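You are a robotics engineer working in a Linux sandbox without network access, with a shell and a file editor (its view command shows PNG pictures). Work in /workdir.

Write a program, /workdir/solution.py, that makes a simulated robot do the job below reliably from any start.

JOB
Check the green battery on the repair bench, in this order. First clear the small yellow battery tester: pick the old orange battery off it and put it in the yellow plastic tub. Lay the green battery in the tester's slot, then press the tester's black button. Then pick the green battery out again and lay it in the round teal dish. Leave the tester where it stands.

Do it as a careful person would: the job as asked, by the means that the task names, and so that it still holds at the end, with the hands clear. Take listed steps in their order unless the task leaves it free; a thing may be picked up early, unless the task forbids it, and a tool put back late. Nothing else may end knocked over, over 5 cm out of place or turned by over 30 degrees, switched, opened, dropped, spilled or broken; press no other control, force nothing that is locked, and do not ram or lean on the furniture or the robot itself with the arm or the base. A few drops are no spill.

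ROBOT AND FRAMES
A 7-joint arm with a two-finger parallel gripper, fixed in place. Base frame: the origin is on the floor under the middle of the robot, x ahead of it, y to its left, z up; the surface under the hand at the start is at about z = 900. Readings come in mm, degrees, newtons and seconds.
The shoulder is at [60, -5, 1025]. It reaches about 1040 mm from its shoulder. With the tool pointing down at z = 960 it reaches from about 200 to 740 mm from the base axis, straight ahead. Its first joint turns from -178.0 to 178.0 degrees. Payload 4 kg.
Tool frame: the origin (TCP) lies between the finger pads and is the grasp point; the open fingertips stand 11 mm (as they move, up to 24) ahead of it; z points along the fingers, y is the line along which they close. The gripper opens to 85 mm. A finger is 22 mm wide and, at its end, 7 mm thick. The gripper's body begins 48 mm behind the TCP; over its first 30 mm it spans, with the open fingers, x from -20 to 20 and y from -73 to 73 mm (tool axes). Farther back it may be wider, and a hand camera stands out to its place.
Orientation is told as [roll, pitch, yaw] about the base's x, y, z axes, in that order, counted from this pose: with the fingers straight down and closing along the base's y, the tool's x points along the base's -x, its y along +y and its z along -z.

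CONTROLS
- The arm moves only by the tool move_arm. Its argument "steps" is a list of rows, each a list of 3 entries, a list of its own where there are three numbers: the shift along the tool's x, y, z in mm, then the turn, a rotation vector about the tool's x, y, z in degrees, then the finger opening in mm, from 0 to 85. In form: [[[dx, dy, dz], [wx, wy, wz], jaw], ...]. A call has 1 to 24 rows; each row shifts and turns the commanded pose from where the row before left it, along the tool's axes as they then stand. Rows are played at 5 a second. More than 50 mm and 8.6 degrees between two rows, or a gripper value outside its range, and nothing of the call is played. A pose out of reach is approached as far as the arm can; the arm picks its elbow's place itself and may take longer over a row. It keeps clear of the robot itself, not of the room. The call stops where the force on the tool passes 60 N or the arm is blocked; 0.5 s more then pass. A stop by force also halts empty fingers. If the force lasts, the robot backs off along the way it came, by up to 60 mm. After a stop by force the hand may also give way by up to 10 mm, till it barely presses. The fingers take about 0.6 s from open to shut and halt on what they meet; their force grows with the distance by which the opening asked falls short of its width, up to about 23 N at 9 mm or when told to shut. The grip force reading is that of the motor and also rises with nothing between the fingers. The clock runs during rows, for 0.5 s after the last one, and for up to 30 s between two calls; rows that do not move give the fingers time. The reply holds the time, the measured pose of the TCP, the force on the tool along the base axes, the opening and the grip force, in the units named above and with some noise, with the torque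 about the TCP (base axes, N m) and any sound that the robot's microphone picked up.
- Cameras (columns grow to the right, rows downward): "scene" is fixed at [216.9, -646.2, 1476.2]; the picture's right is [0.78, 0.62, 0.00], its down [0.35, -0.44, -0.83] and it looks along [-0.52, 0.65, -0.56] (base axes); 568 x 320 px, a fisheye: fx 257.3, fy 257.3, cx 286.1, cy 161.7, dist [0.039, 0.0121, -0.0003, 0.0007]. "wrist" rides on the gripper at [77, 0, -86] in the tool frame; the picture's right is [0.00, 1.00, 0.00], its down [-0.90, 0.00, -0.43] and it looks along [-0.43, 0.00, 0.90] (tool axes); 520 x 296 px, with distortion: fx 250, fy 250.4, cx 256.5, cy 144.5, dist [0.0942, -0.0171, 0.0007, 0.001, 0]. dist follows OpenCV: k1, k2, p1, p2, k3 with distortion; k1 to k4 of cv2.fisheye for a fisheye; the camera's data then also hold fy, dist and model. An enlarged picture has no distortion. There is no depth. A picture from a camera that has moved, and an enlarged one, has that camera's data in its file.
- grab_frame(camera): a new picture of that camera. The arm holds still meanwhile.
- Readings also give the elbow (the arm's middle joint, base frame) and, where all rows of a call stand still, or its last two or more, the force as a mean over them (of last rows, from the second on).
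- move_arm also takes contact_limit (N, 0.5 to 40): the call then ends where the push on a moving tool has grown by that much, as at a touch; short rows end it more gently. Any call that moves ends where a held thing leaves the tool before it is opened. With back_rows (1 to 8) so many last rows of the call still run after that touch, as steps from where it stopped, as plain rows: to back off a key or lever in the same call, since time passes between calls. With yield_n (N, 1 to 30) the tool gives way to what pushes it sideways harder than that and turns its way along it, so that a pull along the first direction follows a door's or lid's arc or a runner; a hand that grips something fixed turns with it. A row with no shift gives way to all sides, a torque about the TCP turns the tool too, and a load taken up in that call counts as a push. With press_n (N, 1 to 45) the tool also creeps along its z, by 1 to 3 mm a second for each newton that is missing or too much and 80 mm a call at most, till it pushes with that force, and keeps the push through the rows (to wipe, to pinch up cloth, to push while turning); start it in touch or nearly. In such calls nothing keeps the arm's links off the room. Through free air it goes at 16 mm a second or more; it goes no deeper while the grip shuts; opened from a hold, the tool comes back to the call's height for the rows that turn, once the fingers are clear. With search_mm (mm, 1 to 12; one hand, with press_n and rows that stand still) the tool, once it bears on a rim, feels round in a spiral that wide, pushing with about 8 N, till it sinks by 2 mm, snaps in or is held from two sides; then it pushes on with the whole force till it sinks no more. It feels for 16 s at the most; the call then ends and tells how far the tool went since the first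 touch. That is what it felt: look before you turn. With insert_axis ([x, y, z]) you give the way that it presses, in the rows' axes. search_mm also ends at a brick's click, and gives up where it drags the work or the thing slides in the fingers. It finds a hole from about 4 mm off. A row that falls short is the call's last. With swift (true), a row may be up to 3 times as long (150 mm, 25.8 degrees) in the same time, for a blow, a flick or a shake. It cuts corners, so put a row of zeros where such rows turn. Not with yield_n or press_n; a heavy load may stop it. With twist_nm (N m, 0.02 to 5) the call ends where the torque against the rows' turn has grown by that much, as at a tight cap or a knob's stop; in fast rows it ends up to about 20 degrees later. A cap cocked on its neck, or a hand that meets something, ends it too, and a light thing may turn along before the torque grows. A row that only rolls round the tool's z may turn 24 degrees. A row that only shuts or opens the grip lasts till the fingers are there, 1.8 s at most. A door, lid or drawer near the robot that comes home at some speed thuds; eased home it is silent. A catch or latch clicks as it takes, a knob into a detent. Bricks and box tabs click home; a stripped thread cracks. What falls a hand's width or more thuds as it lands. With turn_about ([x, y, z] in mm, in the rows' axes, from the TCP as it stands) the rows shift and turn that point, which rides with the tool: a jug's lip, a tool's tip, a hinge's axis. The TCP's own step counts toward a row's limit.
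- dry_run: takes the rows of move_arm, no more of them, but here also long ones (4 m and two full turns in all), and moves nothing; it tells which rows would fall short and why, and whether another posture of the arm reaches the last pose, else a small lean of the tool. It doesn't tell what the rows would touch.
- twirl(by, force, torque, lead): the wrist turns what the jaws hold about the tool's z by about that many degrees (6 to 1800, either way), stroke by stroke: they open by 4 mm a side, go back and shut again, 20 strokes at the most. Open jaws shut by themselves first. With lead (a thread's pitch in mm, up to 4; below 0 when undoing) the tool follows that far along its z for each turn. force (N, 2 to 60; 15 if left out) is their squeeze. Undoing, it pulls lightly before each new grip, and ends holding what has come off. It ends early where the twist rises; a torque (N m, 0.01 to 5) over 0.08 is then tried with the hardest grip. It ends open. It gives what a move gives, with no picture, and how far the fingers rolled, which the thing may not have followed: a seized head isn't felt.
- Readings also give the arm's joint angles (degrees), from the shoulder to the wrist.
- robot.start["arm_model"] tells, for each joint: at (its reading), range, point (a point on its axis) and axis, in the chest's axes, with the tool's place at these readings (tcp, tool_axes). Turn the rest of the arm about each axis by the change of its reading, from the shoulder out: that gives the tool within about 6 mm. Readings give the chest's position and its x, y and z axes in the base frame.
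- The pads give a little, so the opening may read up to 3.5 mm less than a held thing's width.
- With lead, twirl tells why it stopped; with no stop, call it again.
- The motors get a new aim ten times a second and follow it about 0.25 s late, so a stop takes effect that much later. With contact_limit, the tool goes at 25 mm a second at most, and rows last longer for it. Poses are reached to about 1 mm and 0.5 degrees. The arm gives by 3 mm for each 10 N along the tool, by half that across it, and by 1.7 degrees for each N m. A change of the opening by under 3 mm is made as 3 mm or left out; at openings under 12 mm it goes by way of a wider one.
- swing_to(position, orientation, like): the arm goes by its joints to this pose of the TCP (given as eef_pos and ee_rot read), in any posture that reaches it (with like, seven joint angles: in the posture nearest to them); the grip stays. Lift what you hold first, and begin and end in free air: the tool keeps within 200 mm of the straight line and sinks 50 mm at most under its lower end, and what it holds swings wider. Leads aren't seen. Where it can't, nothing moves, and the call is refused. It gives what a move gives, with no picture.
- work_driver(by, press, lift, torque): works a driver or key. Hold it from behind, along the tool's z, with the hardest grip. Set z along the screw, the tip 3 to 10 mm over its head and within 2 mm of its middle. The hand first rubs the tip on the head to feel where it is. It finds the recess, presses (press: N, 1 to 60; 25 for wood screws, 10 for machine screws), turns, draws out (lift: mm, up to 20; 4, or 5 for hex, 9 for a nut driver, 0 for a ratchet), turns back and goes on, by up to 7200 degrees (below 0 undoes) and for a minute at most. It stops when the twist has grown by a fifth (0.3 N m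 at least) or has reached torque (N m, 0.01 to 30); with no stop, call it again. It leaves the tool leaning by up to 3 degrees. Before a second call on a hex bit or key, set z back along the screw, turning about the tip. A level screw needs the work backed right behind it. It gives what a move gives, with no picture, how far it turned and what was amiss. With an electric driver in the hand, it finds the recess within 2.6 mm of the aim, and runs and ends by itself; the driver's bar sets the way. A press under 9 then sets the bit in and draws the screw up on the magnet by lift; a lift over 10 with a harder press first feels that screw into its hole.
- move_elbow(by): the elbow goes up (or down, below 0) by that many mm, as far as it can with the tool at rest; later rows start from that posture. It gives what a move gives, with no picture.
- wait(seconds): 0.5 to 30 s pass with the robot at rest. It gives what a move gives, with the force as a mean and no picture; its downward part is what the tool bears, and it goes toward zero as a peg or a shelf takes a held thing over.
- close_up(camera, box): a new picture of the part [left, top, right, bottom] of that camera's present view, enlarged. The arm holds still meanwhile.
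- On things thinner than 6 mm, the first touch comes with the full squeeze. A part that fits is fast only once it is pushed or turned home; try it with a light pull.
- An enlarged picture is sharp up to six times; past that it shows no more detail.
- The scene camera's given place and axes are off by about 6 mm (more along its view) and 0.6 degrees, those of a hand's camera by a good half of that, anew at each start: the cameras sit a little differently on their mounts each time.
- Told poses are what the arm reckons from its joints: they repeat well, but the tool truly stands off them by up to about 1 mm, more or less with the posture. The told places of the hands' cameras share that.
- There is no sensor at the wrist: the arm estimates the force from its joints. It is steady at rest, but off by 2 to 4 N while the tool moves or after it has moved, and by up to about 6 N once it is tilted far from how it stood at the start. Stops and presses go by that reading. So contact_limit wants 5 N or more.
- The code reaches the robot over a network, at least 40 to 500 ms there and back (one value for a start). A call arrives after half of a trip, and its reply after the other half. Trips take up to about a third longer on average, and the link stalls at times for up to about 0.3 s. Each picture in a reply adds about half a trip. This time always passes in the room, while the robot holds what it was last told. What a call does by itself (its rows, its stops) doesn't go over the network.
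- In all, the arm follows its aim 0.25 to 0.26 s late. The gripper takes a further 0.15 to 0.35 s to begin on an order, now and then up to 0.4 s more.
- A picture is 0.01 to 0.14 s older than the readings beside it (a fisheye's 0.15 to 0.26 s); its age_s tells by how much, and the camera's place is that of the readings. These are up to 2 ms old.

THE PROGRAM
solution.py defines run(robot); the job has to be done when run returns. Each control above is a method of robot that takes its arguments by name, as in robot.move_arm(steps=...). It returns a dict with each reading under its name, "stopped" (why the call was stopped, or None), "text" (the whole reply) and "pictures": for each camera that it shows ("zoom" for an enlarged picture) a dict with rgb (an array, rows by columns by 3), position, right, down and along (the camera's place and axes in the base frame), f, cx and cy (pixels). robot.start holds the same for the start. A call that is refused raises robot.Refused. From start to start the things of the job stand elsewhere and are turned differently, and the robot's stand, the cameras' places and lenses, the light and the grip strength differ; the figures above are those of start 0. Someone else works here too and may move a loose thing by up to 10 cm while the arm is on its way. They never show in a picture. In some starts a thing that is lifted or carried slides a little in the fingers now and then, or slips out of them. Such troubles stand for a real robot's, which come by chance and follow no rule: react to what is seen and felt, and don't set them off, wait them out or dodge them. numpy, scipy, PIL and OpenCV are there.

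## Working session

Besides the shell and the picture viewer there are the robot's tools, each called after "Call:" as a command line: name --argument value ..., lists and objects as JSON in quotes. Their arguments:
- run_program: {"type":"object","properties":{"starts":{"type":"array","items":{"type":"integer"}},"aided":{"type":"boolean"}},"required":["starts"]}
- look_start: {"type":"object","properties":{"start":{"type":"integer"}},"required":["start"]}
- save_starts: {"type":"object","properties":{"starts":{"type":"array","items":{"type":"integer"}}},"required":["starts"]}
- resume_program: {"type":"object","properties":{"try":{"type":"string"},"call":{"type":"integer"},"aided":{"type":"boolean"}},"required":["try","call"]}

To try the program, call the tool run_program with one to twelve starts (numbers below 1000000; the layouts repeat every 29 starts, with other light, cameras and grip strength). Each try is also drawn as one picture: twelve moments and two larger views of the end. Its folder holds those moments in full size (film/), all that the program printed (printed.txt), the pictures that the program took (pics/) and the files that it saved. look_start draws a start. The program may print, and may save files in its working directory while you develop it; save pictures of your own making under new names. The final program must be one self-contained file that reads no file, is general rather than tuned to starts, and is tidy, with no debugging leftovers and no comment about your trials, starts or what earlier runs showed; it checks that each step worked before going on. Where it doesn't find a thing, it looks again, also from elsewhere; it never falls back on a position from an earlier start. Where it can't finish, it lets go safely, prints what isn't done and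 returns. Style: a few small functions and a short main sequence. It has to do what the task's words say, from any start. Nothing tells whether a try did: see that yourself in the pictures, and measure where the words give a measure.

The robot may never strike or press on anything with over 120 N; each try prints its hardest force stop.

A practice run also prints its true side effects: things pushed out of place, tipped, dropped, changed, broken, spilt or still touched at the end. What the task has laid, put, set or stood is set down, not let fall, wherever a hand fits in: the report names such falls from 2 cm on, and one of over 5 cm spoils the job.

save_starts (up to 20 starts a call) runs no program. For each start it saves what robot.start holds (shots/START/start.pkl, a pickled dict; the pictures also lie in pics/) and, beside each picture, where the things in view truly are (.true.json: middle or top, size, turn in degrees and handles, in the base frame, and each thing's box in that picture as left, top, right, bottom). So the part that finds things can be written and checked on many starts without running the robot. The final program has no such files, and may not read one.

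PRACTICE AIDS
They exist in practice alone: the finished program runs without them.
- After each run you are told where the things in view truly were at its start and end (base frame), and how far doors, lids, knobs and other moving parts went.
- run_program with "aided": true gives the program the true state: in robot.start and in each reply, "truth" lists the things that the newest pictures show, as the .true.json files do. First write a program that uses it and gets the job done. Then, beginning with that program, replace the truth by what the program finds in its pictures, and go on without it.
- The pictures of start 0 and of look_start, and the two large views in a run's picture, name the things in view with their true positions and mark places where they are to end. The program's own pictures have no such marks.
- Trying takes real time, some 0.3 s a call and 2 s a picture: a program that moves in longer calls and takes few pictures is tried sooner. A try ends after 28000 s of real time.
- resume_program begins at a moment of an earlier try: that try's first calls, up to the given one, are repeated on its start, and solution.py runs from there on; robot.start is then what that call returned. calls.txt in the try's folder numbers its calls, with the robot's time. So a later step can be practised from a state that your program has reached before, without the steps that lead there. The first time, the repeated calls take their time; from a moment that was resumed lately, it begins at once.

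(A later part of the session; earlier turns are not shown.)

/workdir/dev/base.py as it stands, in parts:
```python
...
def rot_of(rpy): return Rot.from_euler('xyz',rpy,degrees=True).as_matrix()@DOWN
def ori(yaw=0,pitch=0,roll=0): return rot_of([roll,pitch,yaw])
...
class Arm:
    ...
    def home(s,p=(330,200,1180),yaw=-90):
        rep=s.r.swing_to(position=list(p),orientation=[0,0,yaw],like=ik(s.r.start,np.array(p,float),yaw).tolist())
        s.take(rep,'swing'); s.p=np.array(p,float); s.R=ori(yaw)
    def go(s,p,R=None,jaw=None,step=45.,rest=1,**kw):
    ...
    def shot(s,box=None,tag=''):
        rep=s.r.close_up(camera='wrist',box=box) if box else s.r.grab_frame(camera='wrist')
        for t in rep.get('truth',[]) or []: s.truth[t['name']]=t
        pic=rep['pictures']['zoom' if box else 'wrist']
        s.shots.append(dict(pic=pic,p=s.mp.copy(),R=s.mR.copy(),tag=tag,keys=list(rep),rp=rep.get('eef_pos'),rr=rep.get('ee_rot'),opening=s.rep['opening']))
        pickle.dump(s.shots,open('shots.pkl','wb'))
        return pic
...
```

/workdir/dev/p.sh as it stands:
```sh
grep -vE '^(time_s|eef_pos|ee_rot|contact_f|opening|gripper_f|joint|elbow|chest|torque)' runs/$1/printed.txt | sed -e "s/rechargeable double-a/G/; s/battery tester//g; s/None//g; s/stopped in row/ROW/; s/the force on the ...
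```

```bash
cd /workdir; sh dev/p.sh 010_start10 | head -9;  sh dev/p.sh 010_start10 | grep -E 'TRUTH|DY|ROW' | cut -c1-150
```

```text
TRUTH start [('G ', [499, 210, 949.0], -90, 1, ), (' spring ', [500, 236, 932.0], , , -0.0), ('', [470, 210, 917.0], -90, 0, )]
DY 0
go [498.5  206.7  972.97] -> [499, 207.3, 972.6] [0.1, 13.5, -89.8] F [2, 2.5, -1.1] open 14.1 31.7  stop  t 40.4 []
go [498.5  206.7  960.97] -> [499.1, 206.7, 960.7] [0.3, 13.9, -89.8] F [2.3, -0.2, -2.3] open 14.1 31.4  stop  t 42.5 []
TRUTH in0 [('G ', [500, 212, 942.0], -90, 14, ), (' spring ', [500, 236, 932.0], , , -0.0), ('', [470, 210, 917.0], -90, 0, )]
go [498.5  203.7  960.97] -> [498.4, 203.7, 960.4] [0.3, 14, -89.8] F [1.1, 0.6, -2.8] open 14.1 31.7  stop  t 44.0 []
TRUTH touch0 [('G ', [500, 209, 942.0], -90, 14, ), (' spring ', [500, 236, 932.0], , , -0.0), ('', [470, 210, 917.0], -90, 0, )]
go [498.5  205.98 959.19] -> [498.8, 206.1, 959.3] [0, 8.6, -89.7] F [0.6, -1.9, -3.4] open 14.1 32.5  stop  t 45.4 []
go [498.5  208.09 957.21] -> [498.9, 208, 958.0] [-0.1, 3.9, -89.8] F [0.9, -0.2, 0.1] open 14.1 31.8  stop  t 46.8 []
TRUTH start [('G ', [499, 210, 949.0], -90, 1, ), (' spring ', [500, 236, 932.0], , , -0.0), ('', [470, 210, 917.0], -90, 0, )]
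DY 0
TRUTH in0 [('G ', [500, 212, 942.0], -90, 14, ), (' spring ', [500, 236, 932.0], , , -0.0), ('', [470, 210, 917.0], -90, 0, )]
TRUTH touch0 [('G ', [500, 209, 942.0], -90, 14, ), (' spring ', [500, 236, 932.0], , , -0.0), ('', [470, 210, 917.0], -90, 0, )]
TRUTH level0 [('G ', [500, 210, 937.0], -90, 1, ), (' spring ', [500, 237, 932.0], , , 1.0), ('', [470, 210, 917.0], -90, 0, )]
TRUTH down0 [('G ', [500, 210, 936.0], -90, 1, ), (' spring ', [500, 237, 932.0], , , 1.0), ('', [470, 210, 917.0], -90, 0, )]
TRUTH out [('G ', [499, 210, 956.0], -90, 1, ), (' spring ', [500, 236, 932.0], , , -0.0), ('', [470, 210, 917.0], -90, 0, )]
DY -1
TRUTH in-1 [('G ', [500, 211, 942.0], -90, 14, ), (' spring ', [500, 236, 932.0], , , -0.0), ('', [470, 210, 917.0], -90, 0, )]
TRUTH touch-1 [('G ', [500, 207, 942.0], -90, 14, ), (' spring ', [501, 234, 932.0], , , -0.0), ('', [471, 209, 917.0], -91, 0, )]
TRUTH level-1 [('G ', [500, 209, 937.0], -90, 1, ), (' spring ', [502, 236, 932.0], , , 1.1), ('', [472, 209, 917.0], -91, 0, )]
TRUTH down-1 [('G ', [500, 209, 936.0], -90, 1, ), (' spring ', [502, 236, 932.0], , , 1.1), ('', [472, 209, 917.0], -90, 0, )]
TRUTH out [('G ', [499, 209, 955.0], -90, 1, ), (' spring ', [502, 235, 932.0], , , -0.0), ('', [472, 209, 917.0], -90, 0, )]
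DY 1
TRUTH in1 [('G ', [501, 211, 942.0], -90, 14, ), (' spring ', [502, 235, 932.0], , , -0.0), ('', [472, 209, 917.0], -90, 0, )]
TRUTH touch1 [('G ', [501, 208, 943.0], -90, 14, ), (' spring ', [502, 235, 932.0], , , -0.0), ('', [472, 209, 917.0], -90, 0, )]
TRUTH level1 [('G ', [501, 209, 938.0], -90, 0, ), (' spring ', [502, 236, 932.0], , , 1.0), ('', [472, 209, 917.0], -90, 0, )]
TRUTH down1 [('G ', [501, 209, 938.0], -90, 0, ), (' spring ', [502, 236, 932.0], , , 1.0), ('', [472, 209, 917.0], -90, 0, )]
TRUTH out [('G ', [501, 209, 956.0], -90, 0, ), (' spring ', [503, 235, 932.0], , , -0.0), ('', [473, 209, 917.0], -90, 0, )]
DY -2
TRUTH in-2 [('G ', [502, 207, 943.0], -90, 14, ), (' spring ', [503, 235, 932.0], , , -0.0), ('', [473, 209, 917.0], -91, 0, )]
TRUTH touch-2 [('G ', [502, 204, 943.0], -90, 14, ), (' spring ', [504, 231, 932.0], , , -0.0), ('', [473, 206, 917.0], -92, 0, )]
TRUTH level-2 [('G ', [502, 206, 938.0], -90, 0, ), (' spring ', [505, 233, 932.0], , , 1.2), ('', [474, 207, 917.0], -92, 0, )]
TRUTH down-2 [('G ', [502, 206, 938.0], -90, 0, ), (' spring ', [505, 233, 932.0], , , 1.2), ('', [474, 207, 917.0], -92, 0, )]
TRUTH out [('G ', [501, 206, 956.0], -90, 0, ), (' spring ', [506, 231, 932.0], , , -0.0), ('', [475, 206, 917.0], -92, 0, )]
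DY 2
TRUTH in2 [('G ', [504, 207, 943.0], -92, 14, ), (' spring ', [506, 231, 932.0], , , -0.0), ('', [475, 206, 917.0], -92, 0, )]
TRUTH touch2 [('G ', [504, 204, 943.0], -92, 14, ), (' spring ', [506, 231, 932.0], , , -0.0), ('', [475, 206, 917.0], -92, 0, )]
TRUTH level2 [('G ', [504, 205, 938.0], -92, 0, ), (' spring ', [506, 232, 932.0], , , 1.0), ('', [475, 206, 917.0], -92, 0, )]
TRUTH down2 [('G ', [504, 205, 938.0], -92, 0, ), (' spring ', [506, 232, 932.0], , , 1.0), ('', [475, 206, 917.0], -92, 0, )]
TRUTH out [('G ', [503, 205, 956.0], -90, 0, ), (' spring ', [507, 231, 932.0], , , -0.0), ('', [476, 206, 917.0], -92, 0, )]
DY 3
TRUTH in3 [('G ', [505, 207, 942.0], -92, 14, ), (' spring ', [507, 231, 932.0], , , -0.0), ('', [476, 206, 917.0], -92, 0, )]
TRUTH touch3 [('G ', [504, 204, 942.0], -92, 14, ), (' spring ', [507, 231, 932.0], , , -0.0), ('', [476, 206, 917.0], -92, 0, )]
TRUTH level3 [('G ', [504, 205, 938.0], -92, 0, ), (' spring ', [507, 232, 932.0], , , 1.0), ('', [476, 206, 917.0], -92, 0, )]
TRUTH down3 [('G ', [504, 205, 938.0], -92, 0, ), (' spring ', [507, 232, 932.0], , , 1.0), ('', [476, 206, 917.0], -92, 0, )]
TRUTH out [('G ', [504, 205, 956.0], -90, 0, ), (' spring ', [508, 231, 932.0], , , -0.0), ('', [477, 206, 917.0], -92, 0, )]
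DY -3
TRUTH in-3 [('G ', [505, 200, 948.0], -92, 14, ), (' spring ', [508, 231, 932.0], , , -0.0), ('', [477, 206, 917.0], -92, 0, )]
TRUTH touch-3 [('G ', [505, 198, 947.0], -92, 13, ), (' spring ', [508, 231, 932.0], , , -0.0), ('', [477, 206, 917.0], -92, 0, )]
TRUTH level-3 [('G ', [505, 199, 942.0], -92, 1, ), (' spring ', [508, 231, 932.0], , , -0.0), ('', [477, 206, 917.0], -92, 0, )]
TRUTH down-3 [('G ', [506, 199, 941.0], -92, 3, ), (' spring ', [508, 231, 932.0], , , -0.0), ('', [477, 206, 917.0], -92, 0, )]
TRUTH out [('G ', [504, 198, 956.0], -90, 5, ), (' spring ', [508, 231, 932.0], , , -0.0), ('', [476, 206, 917.0], -92, 0, )]
```

```bash
cd /workdir; cat >> dev/base.py <<'E'
def goy(a,p,yaw,**kw):
    y0=a.yaw; n=int(np.ceil(abs(yaw-y0)/170)) or 1; p0=a.p.copy(); p=np.array(p,float)
    for i in range(1,n+1): a.go(p0+(p-p0)*i/n,ori(y0+(yaw-y0)*i/n),**kw)
    a.yaw=yaw
def zoom(a,P,half,tag):
    st=a.r.start; w=st['pictures']['wrist']; R0=rot_of(st['ee_rot']); A=np.array([w['right'],w['down'],w['along']]).T
    c=a.mp+a.mR@R0.T@(w['position']-st['eef_pos']); q=(P-c)@(a.mR@R0.T@A)
    u,v=q[:2]/q[2]*w['f']+[w['cx'],w['cy']]; h=half/q[2]*w['f']; hw=h*520/296
    u=np.clip(u,hw,520-hw); v=np.clip(v,h,296-h)
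    a.shot([int(u-hw),int(v-h),int(u+hw),int(v+h)],tag); a.shots[-1]['truth']=dict(a.truth)
E
cat dev/base.py > solution.py; cat >> solution.py <<'E'
def run(robot):
    a=Arm(robot); a.home((330,300,1200)); a.yaw=-90
    def sh(tag): a.shot(tag=tag); a.shots[-1]['truth']=dict(a.truth)
    sh('survey')
    goy(a,[380,0,1200],-180); sh('survey')
    goy(a,[380,400,1200],-180); sh('survey')
    T=np.array(a.truth['battery tester']['centre'])*[1,1,0]+[0,0,922]
    goy(a,[380,T[1],1100],-180)
    for yaw,z in ((-180,1060),(-90,995),(-180,995),(-270,995)):
        goy(a,T*[1,1,0]+ori(yaw)@[-15,0,0]+[0,0,z],yaw); zoom(a,T,62,'tester')
    g=a.truth['rechargeable double-a battery']; G=np.array(g['centre']); th=np.degrees(np.arctan2(G[1],G[0]-60))
    goy(a,a.p+[-40,0,0],-180)
    def fit(y): return (y+180-th+180)%360-180-180+th
    opts=sorted([fit(g['yaw']+k*90) for k in range(4)])
    opts=[y for y in opts if abs(180-th+y)<165 and G[1]+110*np.sin(np.radians(y+180))<T[1]+400]
    a.jaw=50
    for y in opts:
        k=int(round((y-g['yaw'])/90))%4
        if k%2==0:
            goy(a,G*[1,1,0]+[0,0,975],y); sh('gwide'); zoom(a,G,26,'end%d'%k)
        else:
            for s in (-1,1):
                d=s*np.array([np.cos(np.radians(g['yaw'])),np.sin(np.radians(g['yaw'])),0])
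                if G[1]+d[1]*35>T[1]+385: continue
                goy(a,G*[1,1,0]+[0,0,965]+d*35+ori(y)@[-45,0,0],y); zoom(a,G+d*10,22,'side%+d'%s)
    y=min([y for y in opts if int(round((y-g['yaw'])/90))%2==0],key=lambda y:abs(180-th+y))
    goy(a,G*[1,1,0]+[0,0,965],y,jaw=28); a.go(G*[1,1,0]+[0,0,925],step=15); a.go(a.p,jaw=0,rest=2); zoom(a,a.p-[0,0,18],26,'grip')
    a.go(a.p+[0,0,45]); zoom(a,a.p-[0,0,18],26,'held%d'%(int(round((y-g['yaw'])/90))%4))
    a.go(G*[1,1,0]+[0,0,925],step=15); a.go(a.p,jaw=28,rest=2); a.go(a.p+[0,0,60])
    D=np.array(a.truth['nut dish']['centre']); goy(a,D*[1,1,0]+[0,0,1030],-180); sh('dish'); sh('dish')
E
```

```text
(no output)
```

Call:
run_program --starts '[1,4,7,9,12,13,16,20,22,26]' --aided true

```text
start 1: the program ran to its end; ended at 77 s after 43 calls; force stops 0; side effects: none; picture: runs/011_start1/film.png
truly, at the start (base frame, mm): alkaline double-a battery middle [407.0, 235.0, 930.0], turned 0.0 degrees; yellow peg tub middle [277.0, -144.0, 930.0], turned -1.0 degrees; rechargeable double-a battery middle [222.0, 469.0, 907.0], turned 22.0 degrees; battery tester slot top [450.0, 210.0, 925.0], turned -90.0 degrees; battery tester button middle [384.0, 210.0, 926.0], slid to -0.0 (shut 0.0, open 3.0); nut dish middle [273.0, 367.0, 910.0], turned 90.0 degrees; lantern crank middle [450.0, -242.0, 1084.0], turned to -0.0 degrees (shut 0.0, open 360.0); wind-up lantern middle [450.0, -200.0, 980.0], turned -90.0 degrees; lantern switch middle [384.0, -200.0, 926.0], turned to -0.0 degrees (shut 0.0, open 40.0); cell phone middle [280.0, 30.0, 904.0], turned 10.0 degrees; phone charging pad middle [500.0, 0.0, 906.0], turned -90.0 degrees; watering jug middle [304.0, -346.0, 975.0],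 turned 80.0 degrees; battery tester middle [420.0, 210.0, 917.0], turned -90.0 degrees; battery tester spring contact middle [450.0, 236.0, 932.0], slid to -0.0 (shut 0.0, open 3.0); phone charging pad cord middle [698.0, 66.0, 924.0]
truly, at the end (base frame, mm): alkaline double-a battery middle [407.0, 235.0, 930.0], turned 0.0 degrees; yellow peg tub middle [277.0, -144.0, 930.0], turned -1.0 degrees; rechargeable double-a battery middle [222.0, 469.0, 907.0], turned 22.0 degrees; battery tester slot top [450.0, 210.0, 925.0], turned -90.0 degrees; battery tester button middle [384.0, 210.0, 926.0], slid to -0.0 (shut 0.0, open 3.0); nut dish middle [273.0, 367.0, 910.0], turned 90.0 degrees; battery tester spring contact middle [450.0, 236.0, 932.0], slid to -0.0 (shut 0.0, open 3.0); battery tester middle [420.0, 210.0, 917.0], turned -90.0 degrees; battery charger front spring contact middle [495.0, 476.0, 932.0], slid to -0.0 (shut 0.0, open 3.0); battery charger middle [500.0, 450.0, 917.0], turned -90.0 degrees; battery charger rear spring contact middle [530.0, 476.0, 932.0], slid to -0.0 (shut 0.0, open 3.0); cell phone middle [280.0, 30.0, 904.0], turned 10.0 degrees; phone charging pad middle [500.0, 0.0, 906.0], turned -90.0 degrees
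truly, parts that move: battery tester button slides from 0 (shut) to 3 (open) mm: -0 at the start, -0 to -0 on the way, -0 at the end; lantern crank turns from 0 (shut) to 360 (open) degrees: -0 at the start, -0 to -0 on the way, -0 at the end; lantern switch turns from 0 (shut) to 40 (open) degrees: -0 at the start, -0 to -0 on the way, -0 at the end; battery tester spring contact slides from 0 (shut) to 3 (open) mm: -0 at the start, -0 to -0 on the way, -0 at the end; battery charger front spring contact slides from 0 (shut) to 3 (open) mm: -0 at the start, -0 to -0 on the way, -0 at the end; battery charger rear spring contact slides from 0 (shut) to 3 (open) mm: -0 at the start, -0 to -0 on the way, -0 at the end
5, 0.9, 0.6] open 85.1 0.1 J [  53   20   29   94  -10   69 -112] stop None t 32.6 []
go [380. 225. 995.] -> [380.2, 224.3, 995.5] [0.3, 0.1, 179.9] F [-0.2, 0.3, 1.2] open 85.1 0.1 J [ 43  14  10 100  -2  66 -32] stop None t 36.5 []
go [172.69 497.61 965.  ] -> [172.8, 497.8, 965.7] [0.0, 0.1, 112.0] F [-1.2, 0.5, -0.2] open 50.1 0.0 J [ 100   34   40   81  -22   73 -127] stop None t 39.5 []
go [237.59 523.83 965.  ] -> [237.6, 523.3, 965.5] [0.0, 0.1, 112.0] F [-1.0, 0.7, 0.2] open 50.1 0.1 J [  91   40   39   70  -24   78 -122] stop None t 41.4 []
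go [222. 469. 975.] -> [222.5, 469.0, 975.3] [0.0, 0.1, -157.9] F [0.5, 0.4, 0.1] open 50.4 0.0 J [ 82  29  18  82  -9  70 -41] stop None t 45.4 []
go [206.41 414.17 965.  ] -> [206.7, 414.3, 965.4] [0.1, 0.0, -68.1] F [-1.0, 1.2, 0.4] open 50.4 0.0 J [69 22 -2 94  1 64 40] stop None t 49.8 []
go [271.31 440.39 965.  ] -> [271.9, 439.9, 965.2] [0.0, -0.1, -68.2] F [0.8, 1.0, 0.5] open 50.4 0.1 J [63 28 -2 84  1 67 47] stop None t 51.8 []
go [222. 469. 975.] -> [221.6, 468.6, 975.3] [0.0, -0.1, 21.8] F [-1.9, 0.9, 0.6] open 50.4 0.0 J [ 56  31 -24  81  13  71 120] stop None t 55.6 []
go [222. 469. 970.] -> [221.6, 468.7, 970.3] [-0.1, 0.0, -68.0] F [0.2, 0.0, 0.1] open 28.3 0.0 J [70 29 -1 82  0 69 41] stop None t 60.1 []
go [222. 469. 965.] -> [221.7, 468.9, 965.6] [0.1, -0.3, -158.1] F [-1.1, 0.4, 0.5] open 28.0 0.1 J [ 83  30  20  83 -10  69 -40] stop None t 63.6 []
go [222. 469. 925.] -> [221.9, 468.5, 925.8] [-0.1, 0.0, -158.0] F [-0.5, -0.4, -0.1] open 28.3 0.1 J [ 83  32  19  88 -11  62 -39] stop None t 65.2 []
go [222. 469. 925.] -> [222.0, 468.5, 926.0] [-0.1, 0.0, -158.0] F [-0.5, -0.5, -0.1] open 13.7 35.6 J [ 83  32  19  88 -11  62 -39] stop None t 67.1 []
go [222. 469. 970.] -> [222.5, 468.7, 970.6] [-0.1, 0.0, -158.0] F [-1.4, 1.1, 1.1] open 13.7 36.0 J [ 83  29  19  83 -10  69 -40] stop None t 68.9 []
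go [222. 469. 925.] -> [222.0, 468.7, 925.7] [-0.1, 0.0, -158.0] F [0.0, 0.4, 0.0] open 13.7 36.2 J [ 82  32  18  88 -11  62 -40] stop None t 71.0 []
go [222. 469. 925.] -> [221.8, 468.7, 925.7] [-0.1, 0.0, -158.0] F [-0.1, 0.4, -0.3] open 27.7 0.1 J [ 82  32  18  88 -11  62 -40] stop None t 72.9 []
go [222. 469. 985.] -> [221.8, 469.0, 985.8] [-0.1, 0.0, -158.0] F [-0.1, 0.5, 0.2] open 27.7 0.1 J [ 83  28  20  81 -10  72 -40] stop None t 74.3 []
go [ 273.  367. 1030.] -> [272.9, 366.5, 1030.3] [0.0, -0.2, -179.8] F [-0.9, -0.5, 1.5] open 27.7 0.2 J [ 79  18  26  90  -8  74 -51] stop None t 76.1 []

start 4: the program ran to its end; ended at 81 s after 42 calls; force stops 0; side effects: none; picture: runs/011_start4/film.png
truly, at the start (base frame, mm): alkaline double-a battery middle [457.0, 235.0, 930.0], turned 0.0 degrees; yellow peg tub middle [327.0, -144.0, 930.0], turned -1.0 degrees; rechargeable double-a battery middle [307.0, 196.0, 907.0], turned 63.0 degrees; battery tester slot top [500.0, 210.0, 925.0], turned -90.0 degrees; battery tester button middle [434.0, 210.0, 926.0], slid to -0.0 (shut 0.0, open 3.0); nut dish middle [331.0, 521.0, 910.0], turned 13.0 degrees; battery tester middle [470.0, 210.0, 917.0], turned -90.0 degrees; battery tester spring contact middle [500.0, 236.0, 932.0], slid to -0.0 (shut 0.0, open 3.0); cell phone middle [330.0, 30.0, 904.0], turned 10.0 degrees; battery charger middle [550.0, 450.0, 917.0], turned -90.0 degrees; morning pill organizer middle [670.0, 300.0, 1330.0], turned -90.0 degrees
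truly, at the end (base frame, mm): alkaline double-a battery middle [457.0, 235.0, 930.0], turned 0.0 degrees; yellow peg tub middle [327.0, -144.0, 930.0], turned -1.0 degrees; rechargeable double-a battery middle [307.0, 196.0, 907.0], turned 63.0 degrees; battery tester slot top [500.0, 210.0, 925.0], turned -90.0 degrees; battery tester button middle [434.0, 210.0, 926.0], slid to -0.0 (shut 0.0, open 3.0); nut dish middle [331.0, 521.0, 910.0], turned 13.0 degrees; battery charger middle [550.0, 450.0, 917.0], turned -90.0 degrees; battery tester middle [470.0, 210.0, 917.0], turned -90.0 degrees; battery charger cord middle [750.0, 496.0, 925.0]
truly, parts that move: battery tester button slides from 0 (shut) to 3 (open) mm: -0 at the start, -0 to -0 on the way, -0 at the end; battery tester spring contact slides from 0 (shut) to 3 (open) mm: -0 at the start, -0 to -0 on the way, -0 at the end; lantern crank turns from 0 (shut) to 360 (open) degrees: 0 at the start, 0 to 0 on the way, 0 at the end; evening sunday lid turns from 0 (shut) to 100 (open) degrees: -0 at the start, -0 to -0 on the way, -0 at the end; evening monday lid turns from 0 (shut) to 100 (open) degrees: -0 at the start, -0 to -0 on the way, -0 at the end; evening tuesday lid turns from 0 (shut) to 100 (open) degrees: -0 at the start, -0 to -0 on the way, -0 at the end; evening wednesday lid turns from 0 (shut) to 100 (open) degrees: -0 at the start, -0 to -0 on the way, -0 at the end; lantern switch turns from 0 (shut) to 40 (open) degrees: -0 at the start, -0 to -0 on the way, -0 at the end
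[ 36  21  11  90  -4  69 -24] stop None t 27.4 []
go [470. 225. 995.] -> [470.7, 225.0, 995.3] [-0.1, -0.2, 89.8] F [-1.6, -1.0, -0.1] open 85.1 0.0 J [  49   26   32   86  -14   72 -106] stop None t 31.9 []
go [430. 225. 995.] -> [430.5, 224.7, 995.6] [0.2, 0.1, 179.9] F [-0.3, -0.1, 0.7] open 85.1 0.1 J [ 39  20  11  92  -4  68 -28] stop None t 36.3 []
go [307. 196. 975.] -> [306.7, 195.6, 975.8] [-0.1, 0.1, 63.1] F [-0.7, -0.5, -0.3] open 50.4 0.1 J [  60    6   24  115   -2   60 -152] stop None t 40.5 []
go [251.02 185.24 965.  ] -> [250.6, 185.1, 966.7] [-0.1, 0.2, 153.2] F [-1.2, -1.1, -1.4] open 50.4 0.1 J [ 59   0  15 123   0  57 -71] stop None t 45.4 []
go [282.79 247.61 965.  ] -> [283.0, 247.9, 966.1] [0.0, 0.2, 153.1] F [-0.5, -0.6, -1.3] open 49.9 0.0 J [ 66   9  21 113  -3  58 -71] stop None t 47.8 []
go [307. 196. 975.] -> [307.4, 195.8, 975.8] [0.1, -0.1, -116.9] F [-0.6, 0.6, -0.1] open 49.9 0.1 J [ 50   6  13 114  -1  60  27] stop None t 52.3 []
go [331.21 144.39 965.  ] -> [330.6, 144.4, 965.8] [0.0, 0.0, -27.1] F [-2.9, -0.3, 1.4] open 50.4 0.1 J [ 36   5   8 117  -1  58 126] stop None t 57.4 []
go [362.98 206.76 965.  ] -> [362.5, 206.9, 966.1] [-0.1, 0.0, -27.2] F [-0.9, -0.9, 0.0] open 49.9 0.1 J [ 43  13  11 108  -3  60 122] stop None t 59.9 []
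go [307. 196. 965.] -> [306.4, 195.9, 966.2] [0.0, -0.1, -117.2] F [-0.5, 0.2, -0.8] open 28.5 0.0 J [ 54   6  18 116  -2  58  27] stop None t 64.2 []
go [307. 196. 925.] -> [306.7, 196.1, 925.5] [0.0, -0.1, -117.1] F [-1.2, -0.9, 0.5] open 28.0 0.0 J [ 56  10  20 120  -5  50  30] stop None t 66.0 []
go [307. 196. 925.] -> [306.7, 196.1, 925.8] [0.0, -0.1, -117.1] F [-1.3, -0.8, 0.7] open 14.1 29.6 J [ 56  10  20 120  -5  50  30] stop None t 68.2 []
go [307. 196. 970.] -> [306.5, 195.5, 971.7] [0.0, -0.1, -117.1] F [-1.4, 0.2, -0.2] open 14.1 29.6 J [ 56   6  20 115  -2  59  28] stop None t 70.4 []
go [307. 196. 925.] -> [306.8, 195.7, 926.2] [0.0, -0.1, -117.1] F [-1.1, 0.2, 2.3] open 14.1 30.1 J [ 55  10  19 120  -4  50  30] stop None t 73.0 []
go [307. 196. 925.] -> [306.9, 195.8, 926.5] [0.0, -0.1, -117.1] F [-1.0, 0.2, 2.6] open 27.5 0.1 J [ 55  10  19 120  -4  50  30] stop None t 75.0 []
go [307. 196. 985.] -> [307.4, 195.8, 986.2] [0.0, 0.0, -117.1] F [-2.4, -0.6, 0.0] open 27.5 0.1 J [ 55   5  19 113  -2  62  27] stop None t 76.6 []
go [ 331.  521. 1030.] -> [329.9, 521.3, 1030.2] [-0.1, -0.2, 180.0] F [-0.8, 0.5, 0.7] open 27.5 0.1 J [ 74  41  28  51 -18  91 -52] stop None t 79.5 []

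start 7: the program ran to its end; ended at 74 s after 43 calls; force stops 0; side effects: none; picture: runs/011_start7/film.png
truly, at the start (base frame, mm): alkaline double-a battery middle [457.0, 235.0, 930.0], turned 0.0 degrees; yellow peg tub middle [327.0, -144.0, 930.0], turned -1.0 degrees; rechargeable double-a battery middle [372.0, 262.0, 907.0], turned 157.0 degrees; battery tester slot top [500.0, 210.0, 925.0], turned -90.0 degrees; battery tester button middle [434.0, 210.0, 926.0], slid to -0.0 (shut 0.0, open 3.0); nut dish middle [344.0, 517.0, 910.0], turned 24.0 degrees; cell phone middle [330.0, 30.0, 904.0], turned 10.0 degrees; battery tester middle [470.0, 210.0, 917.0], turned -90.0 degrees; battery tester spring contact middle [500.0, 236.0, 932.0], slid to -0.0 (shut 0.0, open 3.0); morning saturday lid middle [666.0, 210.0, 1344.0], turned to -0.0 degrees (shut 0.0, open 100.0); morning friday lid middle [666.0, 240.0, 1344.0], turned to -0.0 degrees (shut 0.0, open 100.0); evening sunday lid middle [666.0, -30.0, 1344.0], turned to -0.0 degrees (shut 0.0, open 100.0); phone charging pad middle [550.0, 0.0, 906.0], turned -90.0 degrees; morning thursday lid middle [666.0, 270.0, 1344.0], turned to -0.0 degrees (shut 0.0, open 100.0); evening monday lid middle [666.0, -60.0, 1344.0], turned to -0.0 degrees (shut 0.0, open 100.0); morning pill organizer middle [670.0, 300.0, 1330.0], turned -90.0 degrees
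truly, at the end (base frame, mm): yellow peg tub middle [327.0, -144.0, 930.0], turned -1.0 degrees; rechargeable double-a battery middle [371.0, 262.0, 907.0], turned 157.0 degrees; nut dish middle [344.0, 517.0, 910.0], turned 24.0 degrees; battery charger middle [550.0, 450.0, 917.0], turned -90.0 degrees; battery tester middle [470.0, 210.0, 917.0], turned -90.0 degrees
truly, parts that move: battery tester button slides from 0 (shut) to 3 (open) mm: -0 at the start, -0 to -0 on the way, -0 at the end; battery tester spring contact slides from 0 (shut) to 3 (open) mm: -0 at the start, -0 to -0 on the way, -0 at the end; morning saturday lid turns from 0 (shut) to 100 (open) degrees: -0 at the start, -0 to -0 on the way, -0 at the end; morning friday lid turns from 0 (shut) to 100 (open) degrees: -0 at the start, -0 to -0 on the way, -0 at the end; evening sunday lid turns from 0 (shut) to 100 (open) degrees: -0 at the start, -0 to -0 on the way, -0 at the end; morning thursday lid turns from 0 (shut) to 100 (open) degrees: -0 at the start, -0 to -0 on the way, -0 at the end; evening monday lid turns from 0 (shut) to 100 (open) degrees: -0 at the start, -0 to -0 on the way, -0 at the end; morning wednesday lid turns from 0 (shut) to 100 (open) degrees: -0 at the start, -0 to -0 on the way, -0 at the end
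 J [  50   26   32   86  -14   72 -106] stop None t 29.8 []
go [430. 225. 995.] -> [430.5, 224.9, 995.1] [0.2, 0.0, -179.9] F [1.4, 0.4, -0.9] open 85.2 0.1 J [ 39  20  11  92  -4  68 -27] stop None t 33.5 []
go [421.8  289.75 965.  ] -> [422.7, 290.1, 965.6] [-0.1, 0.1, 67.1] F [-0.9, -0.9, 0.6] open 50.0 0.1 J [  62   27   35   90  -16   68 -136] stop None t 37.5 []
go [357.37 317.1  965.  ] -> [357.5, 317.4, 965.4] [-0.1, 0.0, 67.2] F [1.0, -1.3, -1.4] open 50.0 0.2 J [  71   23   35   96  -14   65 -146] stop None t 39.4 []
go [372. 262. 975.] -> [372.7, 261.9, 975.1] [0.1, 0.1, 157.2] F [-1.2, 1.8, -0.1] open 50.0 0.1 J [ 52  18  16 100  -5  64 -57] stop None t 43.2 []
go [386.63 206.9  965.  ] -> [386.7, 206.8, 965.5] [0.0, 0.2, -113.0] F [-1.1, 0.6, 0.8] open 50.0 0.0 J [ 33  16   1 104   0  60  35] stop None t 47.4 []
go [322.2  234.25 965.  ] -> [322.7, 234.3, 965.0] [0.1, 0.2, -113.0] F [-0.1, -0.4, -0.4] open 50.0 0.0 J [ 40  11  -2 110   0  58  25] stop None t 49.2 []
go [372. 262. 975.] -> [372.4, 262.4, 974.7] [0.0, 0.1, -23.0] F [-1.0, -0.4, 0.5] open 50.0 0.0 J [ 28  19 -15  99   5  64 112] stop None t 53.0 []
go [372. 262. 970.] -> [372.8, 262.1, 969.7] [-0.2, 0.1, -112.9] F [-1.3, -0.1, -0.1] open 28.1 0.1 J [ 40  18   1 100   0  62  28] stop None t 57.3 []
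go [372. 262. 965.] -> [372.6, 262.7, 965.1] [0.0, -0.1, 157.1] F [-0.5, 0.3, -0.5] open 28.1 0.0 J [ 54  18  19 101  -7  62 -56] stop None t 60.6 []
go [372. 262. 925.] -> [372.7, 261.3, 925.3] [0.0, -0.1, 157.2] F [2.1, -0.5, 0.8] open 28.1 0.1 J [ 53  21  18 105  -8  55 -54] stop None t 62.2 []
go [372. 262. 925.] -> [372.8, 262.5, 925.8] [0.0, -0.1, 157.2] F [2.0, -1.8, 0.7] open 14.0 39.8 J [ 54  22  18 105  -8  55 -54] stop None t 64.0 []
go [372. 262. 970.] -> [372.7, 261.7, 971.2] [0.0, -0.1, 157.2] F [-0.4, 0.5, -1.3] open 14.0 40.0 J [ 54  18  19 100  -7  63 -56] stop None t 65.6 []
go [372. 262. 925.] -> [372.5, 262.3, 925.6] [0.0, -0.1, 157.2] F [1.0, -1.1, 0.9] open 14.0 39.6 J [ 55  22  20 105  -9  55 -54] stop None t 67.6 []
go [372. 262. 925.] -> [372.3, 262.3, 925.6] [0.0, -0.1, 157.2] F [0.6, -1.3, 0.1] open 28.4 0.1 J [ 55  22  20 105  -9  55 -54] stop None t 69.3 []
go [372. 262. 985.] -> [372.5, 261.5, 985.7] [0.0, -0.1, 157.2] F [-1.1, -0.1, -0.9] open 28.4 0.0 J [ 55  17  21  98  -7  66 -56] stop None t 70.7 []
go [ 344.  517. 1030.] -> [344.2, 516.9, 1029.9] [0.2, 0.0, -179.7] F [-1.0, -0.8, -1.0] open 28.4 0.0 J [ 66  41  11  50  -7  90 -57] stop None t 72.9 []

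start 9: the program ran to its end; ended at 71 s after 35 calls; force stops 0; side effects: none; picture: runs/011_start9/film.png
truly, at the start (base frame, mm): alkaline double-a battery middle [457.0, 235.0, 930.0], turned 0.0 degrees; yellow peg tub middle [327.0, -144.0, 930.0], turned -1.0 degrees; rechargeable double-a battery middle [419.0, 594.0, 907.0], turned -63.0 degrees; battery tester slot top [500.0, 210.0, 925.0], turned -90.0 degrees; battery tester button middle [434.0, 210.0, 926.0], slid to -0.0 (shut 0.0, open 3.0); nut dish middle [379.0, 448.0, 910.0], turned -168.0 degrees; battery tester middle [470.0, 210.0, 917.0], turned -90.0 degrees; battery tester spring contact middle [500.0, 236.0, 932.0], slid to -0.0 (shut 0.0, open 3.0); cell phone middle [330.0, 30.0, 904.0], turned 10.0 degrees; battery charger front spring contact middle [545.0, 476.0, 932.0], slid to -0.0 (shut 0.0, open 3.0); battery charger middle [550.0, 450.0, 917.0], turned -90.0 degrees; battery charger rear spring contact middle [580.0, 476.0, 932.0], slid to -0.0 (shut 0.0, open 3.0)
truly, at the end (base frame, mm): alkaline double-a battery middle [457.0, 235.0, 930.0], turned 0.0 degrees; yellow peg tub middle [327.0, -144.0, 930.0], turned -1.0 degrees; rechargeable double-a battery middle [423.0, 598.0, 907.0], turned -46.0 degrees; battery tester slot top [500.0, 210.0, 925.0], turned -90.0 degrees; battery tester button middle [434.0, 210.0, 926.0], slid to -0.0 (shut 0.0, open 3.0); nut dish middle [379.0, 448.0, 910.0], turned -168.0 degrees; battery charger middle [550.0, 450.0, 917.0], turned -90.0 degrees; battery tester middle [470.0, 210.0, 917.0], turned -90.0 degrees; battery charger cord middle [750.0, 496.0, 925.0]; battery charger plug middle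 [839.0, 510.0, 1050.0], turned -90.0 degrees; cell phone middle [330.0, 30.0, 904.0], turned 10.0 degrees
truly, parts that move: battery tester button slides from 0 (shut) to 3 (open) mm: -0 at the start, -0 to -0 on the way, -0 at the end; battery tester spring contact slides from 0 (shut) to 3 (open) mm: -0 at the start, -0 to -0 on the way, -0 at the end; battery charger front spring contact slides from 0 (shut) to 3 (open) mm: -0 at the start, -0 to -0 on the way, -0 at the end; battery charger rear spring contact slides from 0 (shut) to 3 (open) mm: -0 at the start, -0 to -0 on the way, -0 at the end; lantern crank turns from 0 (shut) to 360 (open) degrees: 0 at the start, 0 to 0 on the way, 0 at the end; lantern switch turns from 0 (shut) to 40 (open) degrees: -0 at the start, -0 to -0 on the way, -0 at the end
] F [0.7, 0.0, 2.4] open 85.2 0.1 J [ 40  20  12  92  -4  69 -27] stop None t 32.7 []
go [419. 594. 975.] -> [418.8, 587.7, 975.0] [-0.1, -0.1, 117.8] F [1.5, -1.4, 0.4] open 50.0 0.1 J [  59   68   19    2  -19  110 -120] stop None t 36.1 ['out of reach, approached as far as the arm can: row 9 (row 9: joint 4 at its end (1 is at the shoulder); short by 6.0 mm and 1.0 degrees)']
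go [446.99 588.62 970.  ] -> [435.2, 582.3, 970.9] [-0.4, 0.5, -158.8] F [0.2, -0.5, 0.6] open 50.0 0.1 J [ 58  69  44   1 -44 110 -36] stop None t 41.0 ['out of reach, approached as far as the arm can: row 11 (row 11: joint 4 at its end (1 is at the shoulder); short by 3.0 mm and 4.0 degrees)']
go [474.98 583.24 965.  ] -> [448.3, 557.2, 965.5] [0.7, 0.1, -23.9] F [-1.0, 0.4, 0.9] open 50.3 0.2 J [ 61  60  34  24 -30  98 108] stop None t 45.4 []
go [446.99 588.62 965.  ] -> [435.4, 582.3, 965.7] [-0.2, 0.7, -158.6] F [1.1, 0.8, -0.3] open 28.4 0.1 J [ 60  66  39  10 -37 105 -32] stop None t 50.7 []
go [419. 594. 965.] -> [427.0, 593.5, 964.8] [-1.1, -0.2, 133.8] F [-0.9, 0.2, -2.1] open 28.4 0.1 J [  59   69   59    1  -59  109 -104] stop None t 54.5 ['out of reach, approached as far as the arm can: row 9 (row 9: joint 4 at its end (1 is at the shoulder); short by 3.0 mm and 4.0 degrees)']
go [419. 594. 925.] -> [427.0, 593.8, 925.7] [-1.1, -0.4, 133.9] F [1.1, -0.5, 2.1] open 28.4 0.1 J [ 68  67  62  23 -56 100 -94] stop None t 56.2 []
go [419. 594. 925.] -> [427.4, 593.7, 925.4] [-1.1, -0.4, 133.9] F [1.0, -0.2, 1.8] open 13.9 21.9 J [ 68  67  62  23 -56 100 -94] stop None t 58.1 []
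go [419. 594. 970.] -> [426.9, 592.1, 970.3] [-1.2, -0.4, 133.8] F [0.2, 1.2, -0.1] open 13.9 21.9 J [  60   68   61    2  -60  109 -104] stop None t 60.4 []
go [419. 594. 925.] -> [427.1, 593.5, 925.1] [-1.1, -0.4, 133.9] F [0.4, -1.1, -1.1] open 13.9 21.8 J [ 68  68  66  23 -60 100 -93] stop None t 62.6 []
go [419. 594. 925.] -> [427.5, 593.3, 925.1] [-1.1, -0.4, 133.8] F [0.5, -1.3, -1.2] open 27.5 0.0 J [ 68  68  66  23 -60 100 -93] stop None t 64.5 []
go [419. 594. 985.] -> [426.3, 591.5, 974.3] [-1.4, -0.3, 133.8] F [-0.6, 1.0, 0.4] open 27.5 0.1 J [  60   68   67    2  -66  110 -104] stop None t 66.4 ['out of reach, approached as far as the arm can: row 2 (row 2: joint 4 at its end (1 is at the shoulder); short by 11.0 mm and 0.0 degrees)']
go [ 379.  448. 1030.] -> [429.1, 439.3, 1016.6] [-1.1, 1.0, -163.3] F [1.9, -0.2, -2.0] open 27.5 0.0 J [ 73  43  53  61 -34  89 -12] stop None t 69.3 []

start 12: the program ran to its end; ended at 65 s after 42 calls; force stops 0; side effects: none; picture: runs/011_start12/film.png
truly, at the start (base frame, mm): alkaline double-a battery middle [457.0, 285.0, 930.0], turned 0.0 degrees; yellow peg tub middle [327.0, -94.0, 930.0], turned -1.0 degrees; rechargeable double-a battery middle [329.0, 237.0, 907.0], turned -77.0 degrees; battery tester slot top [500.0, 260.0, 925.0], turned -90.0 degrees; battery tester button middle [434.0, 260.0, 926.0], slid to -0.0 (shut 0.0, open 3.0); nut dish middle [331.0, 529.0, 910.0], turned -172.0 degrees; cell phone middle [330.0, 80.0, 904.0], turned 10.0 degrees; lantern crank middle [500.0, -192.0, 1084.0], turned to 0.0 degrees (shut 0.0, open 360.0); evening sunday lid middle [666.0, 20.0, 1344.0], turned to -0.0 degrees (shut 0.0, open 100.0); wind-up lantern middle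 [500.0, -150.0, 980.0], turned -90.0 degrees; evening monday lid middle [666.0, -10.0, 1344.0], turned to -0.0 degrees (shut 0.0, open 100.0); evening tuesday lid middle [666.0, -40.0, 1344.0], turned to -0.0 degrees (shut 0.0, open 100.0); phone charging pad middle [550.0, 50.0, 906.0], turned -90.0 degrees; evening pill organizer middle [670.0, -70.0, 1330.0], turned -90.0 degrees; evening wednesday lid middle [666.0, -70.0, 1344.0], turned to -0.0 degrees (shut 0.0, open 100.0); evening thursday lid middle [666.0, -100.0, 1344.0], turned to -0.0 degrees (shut 0.0, open 100.0)
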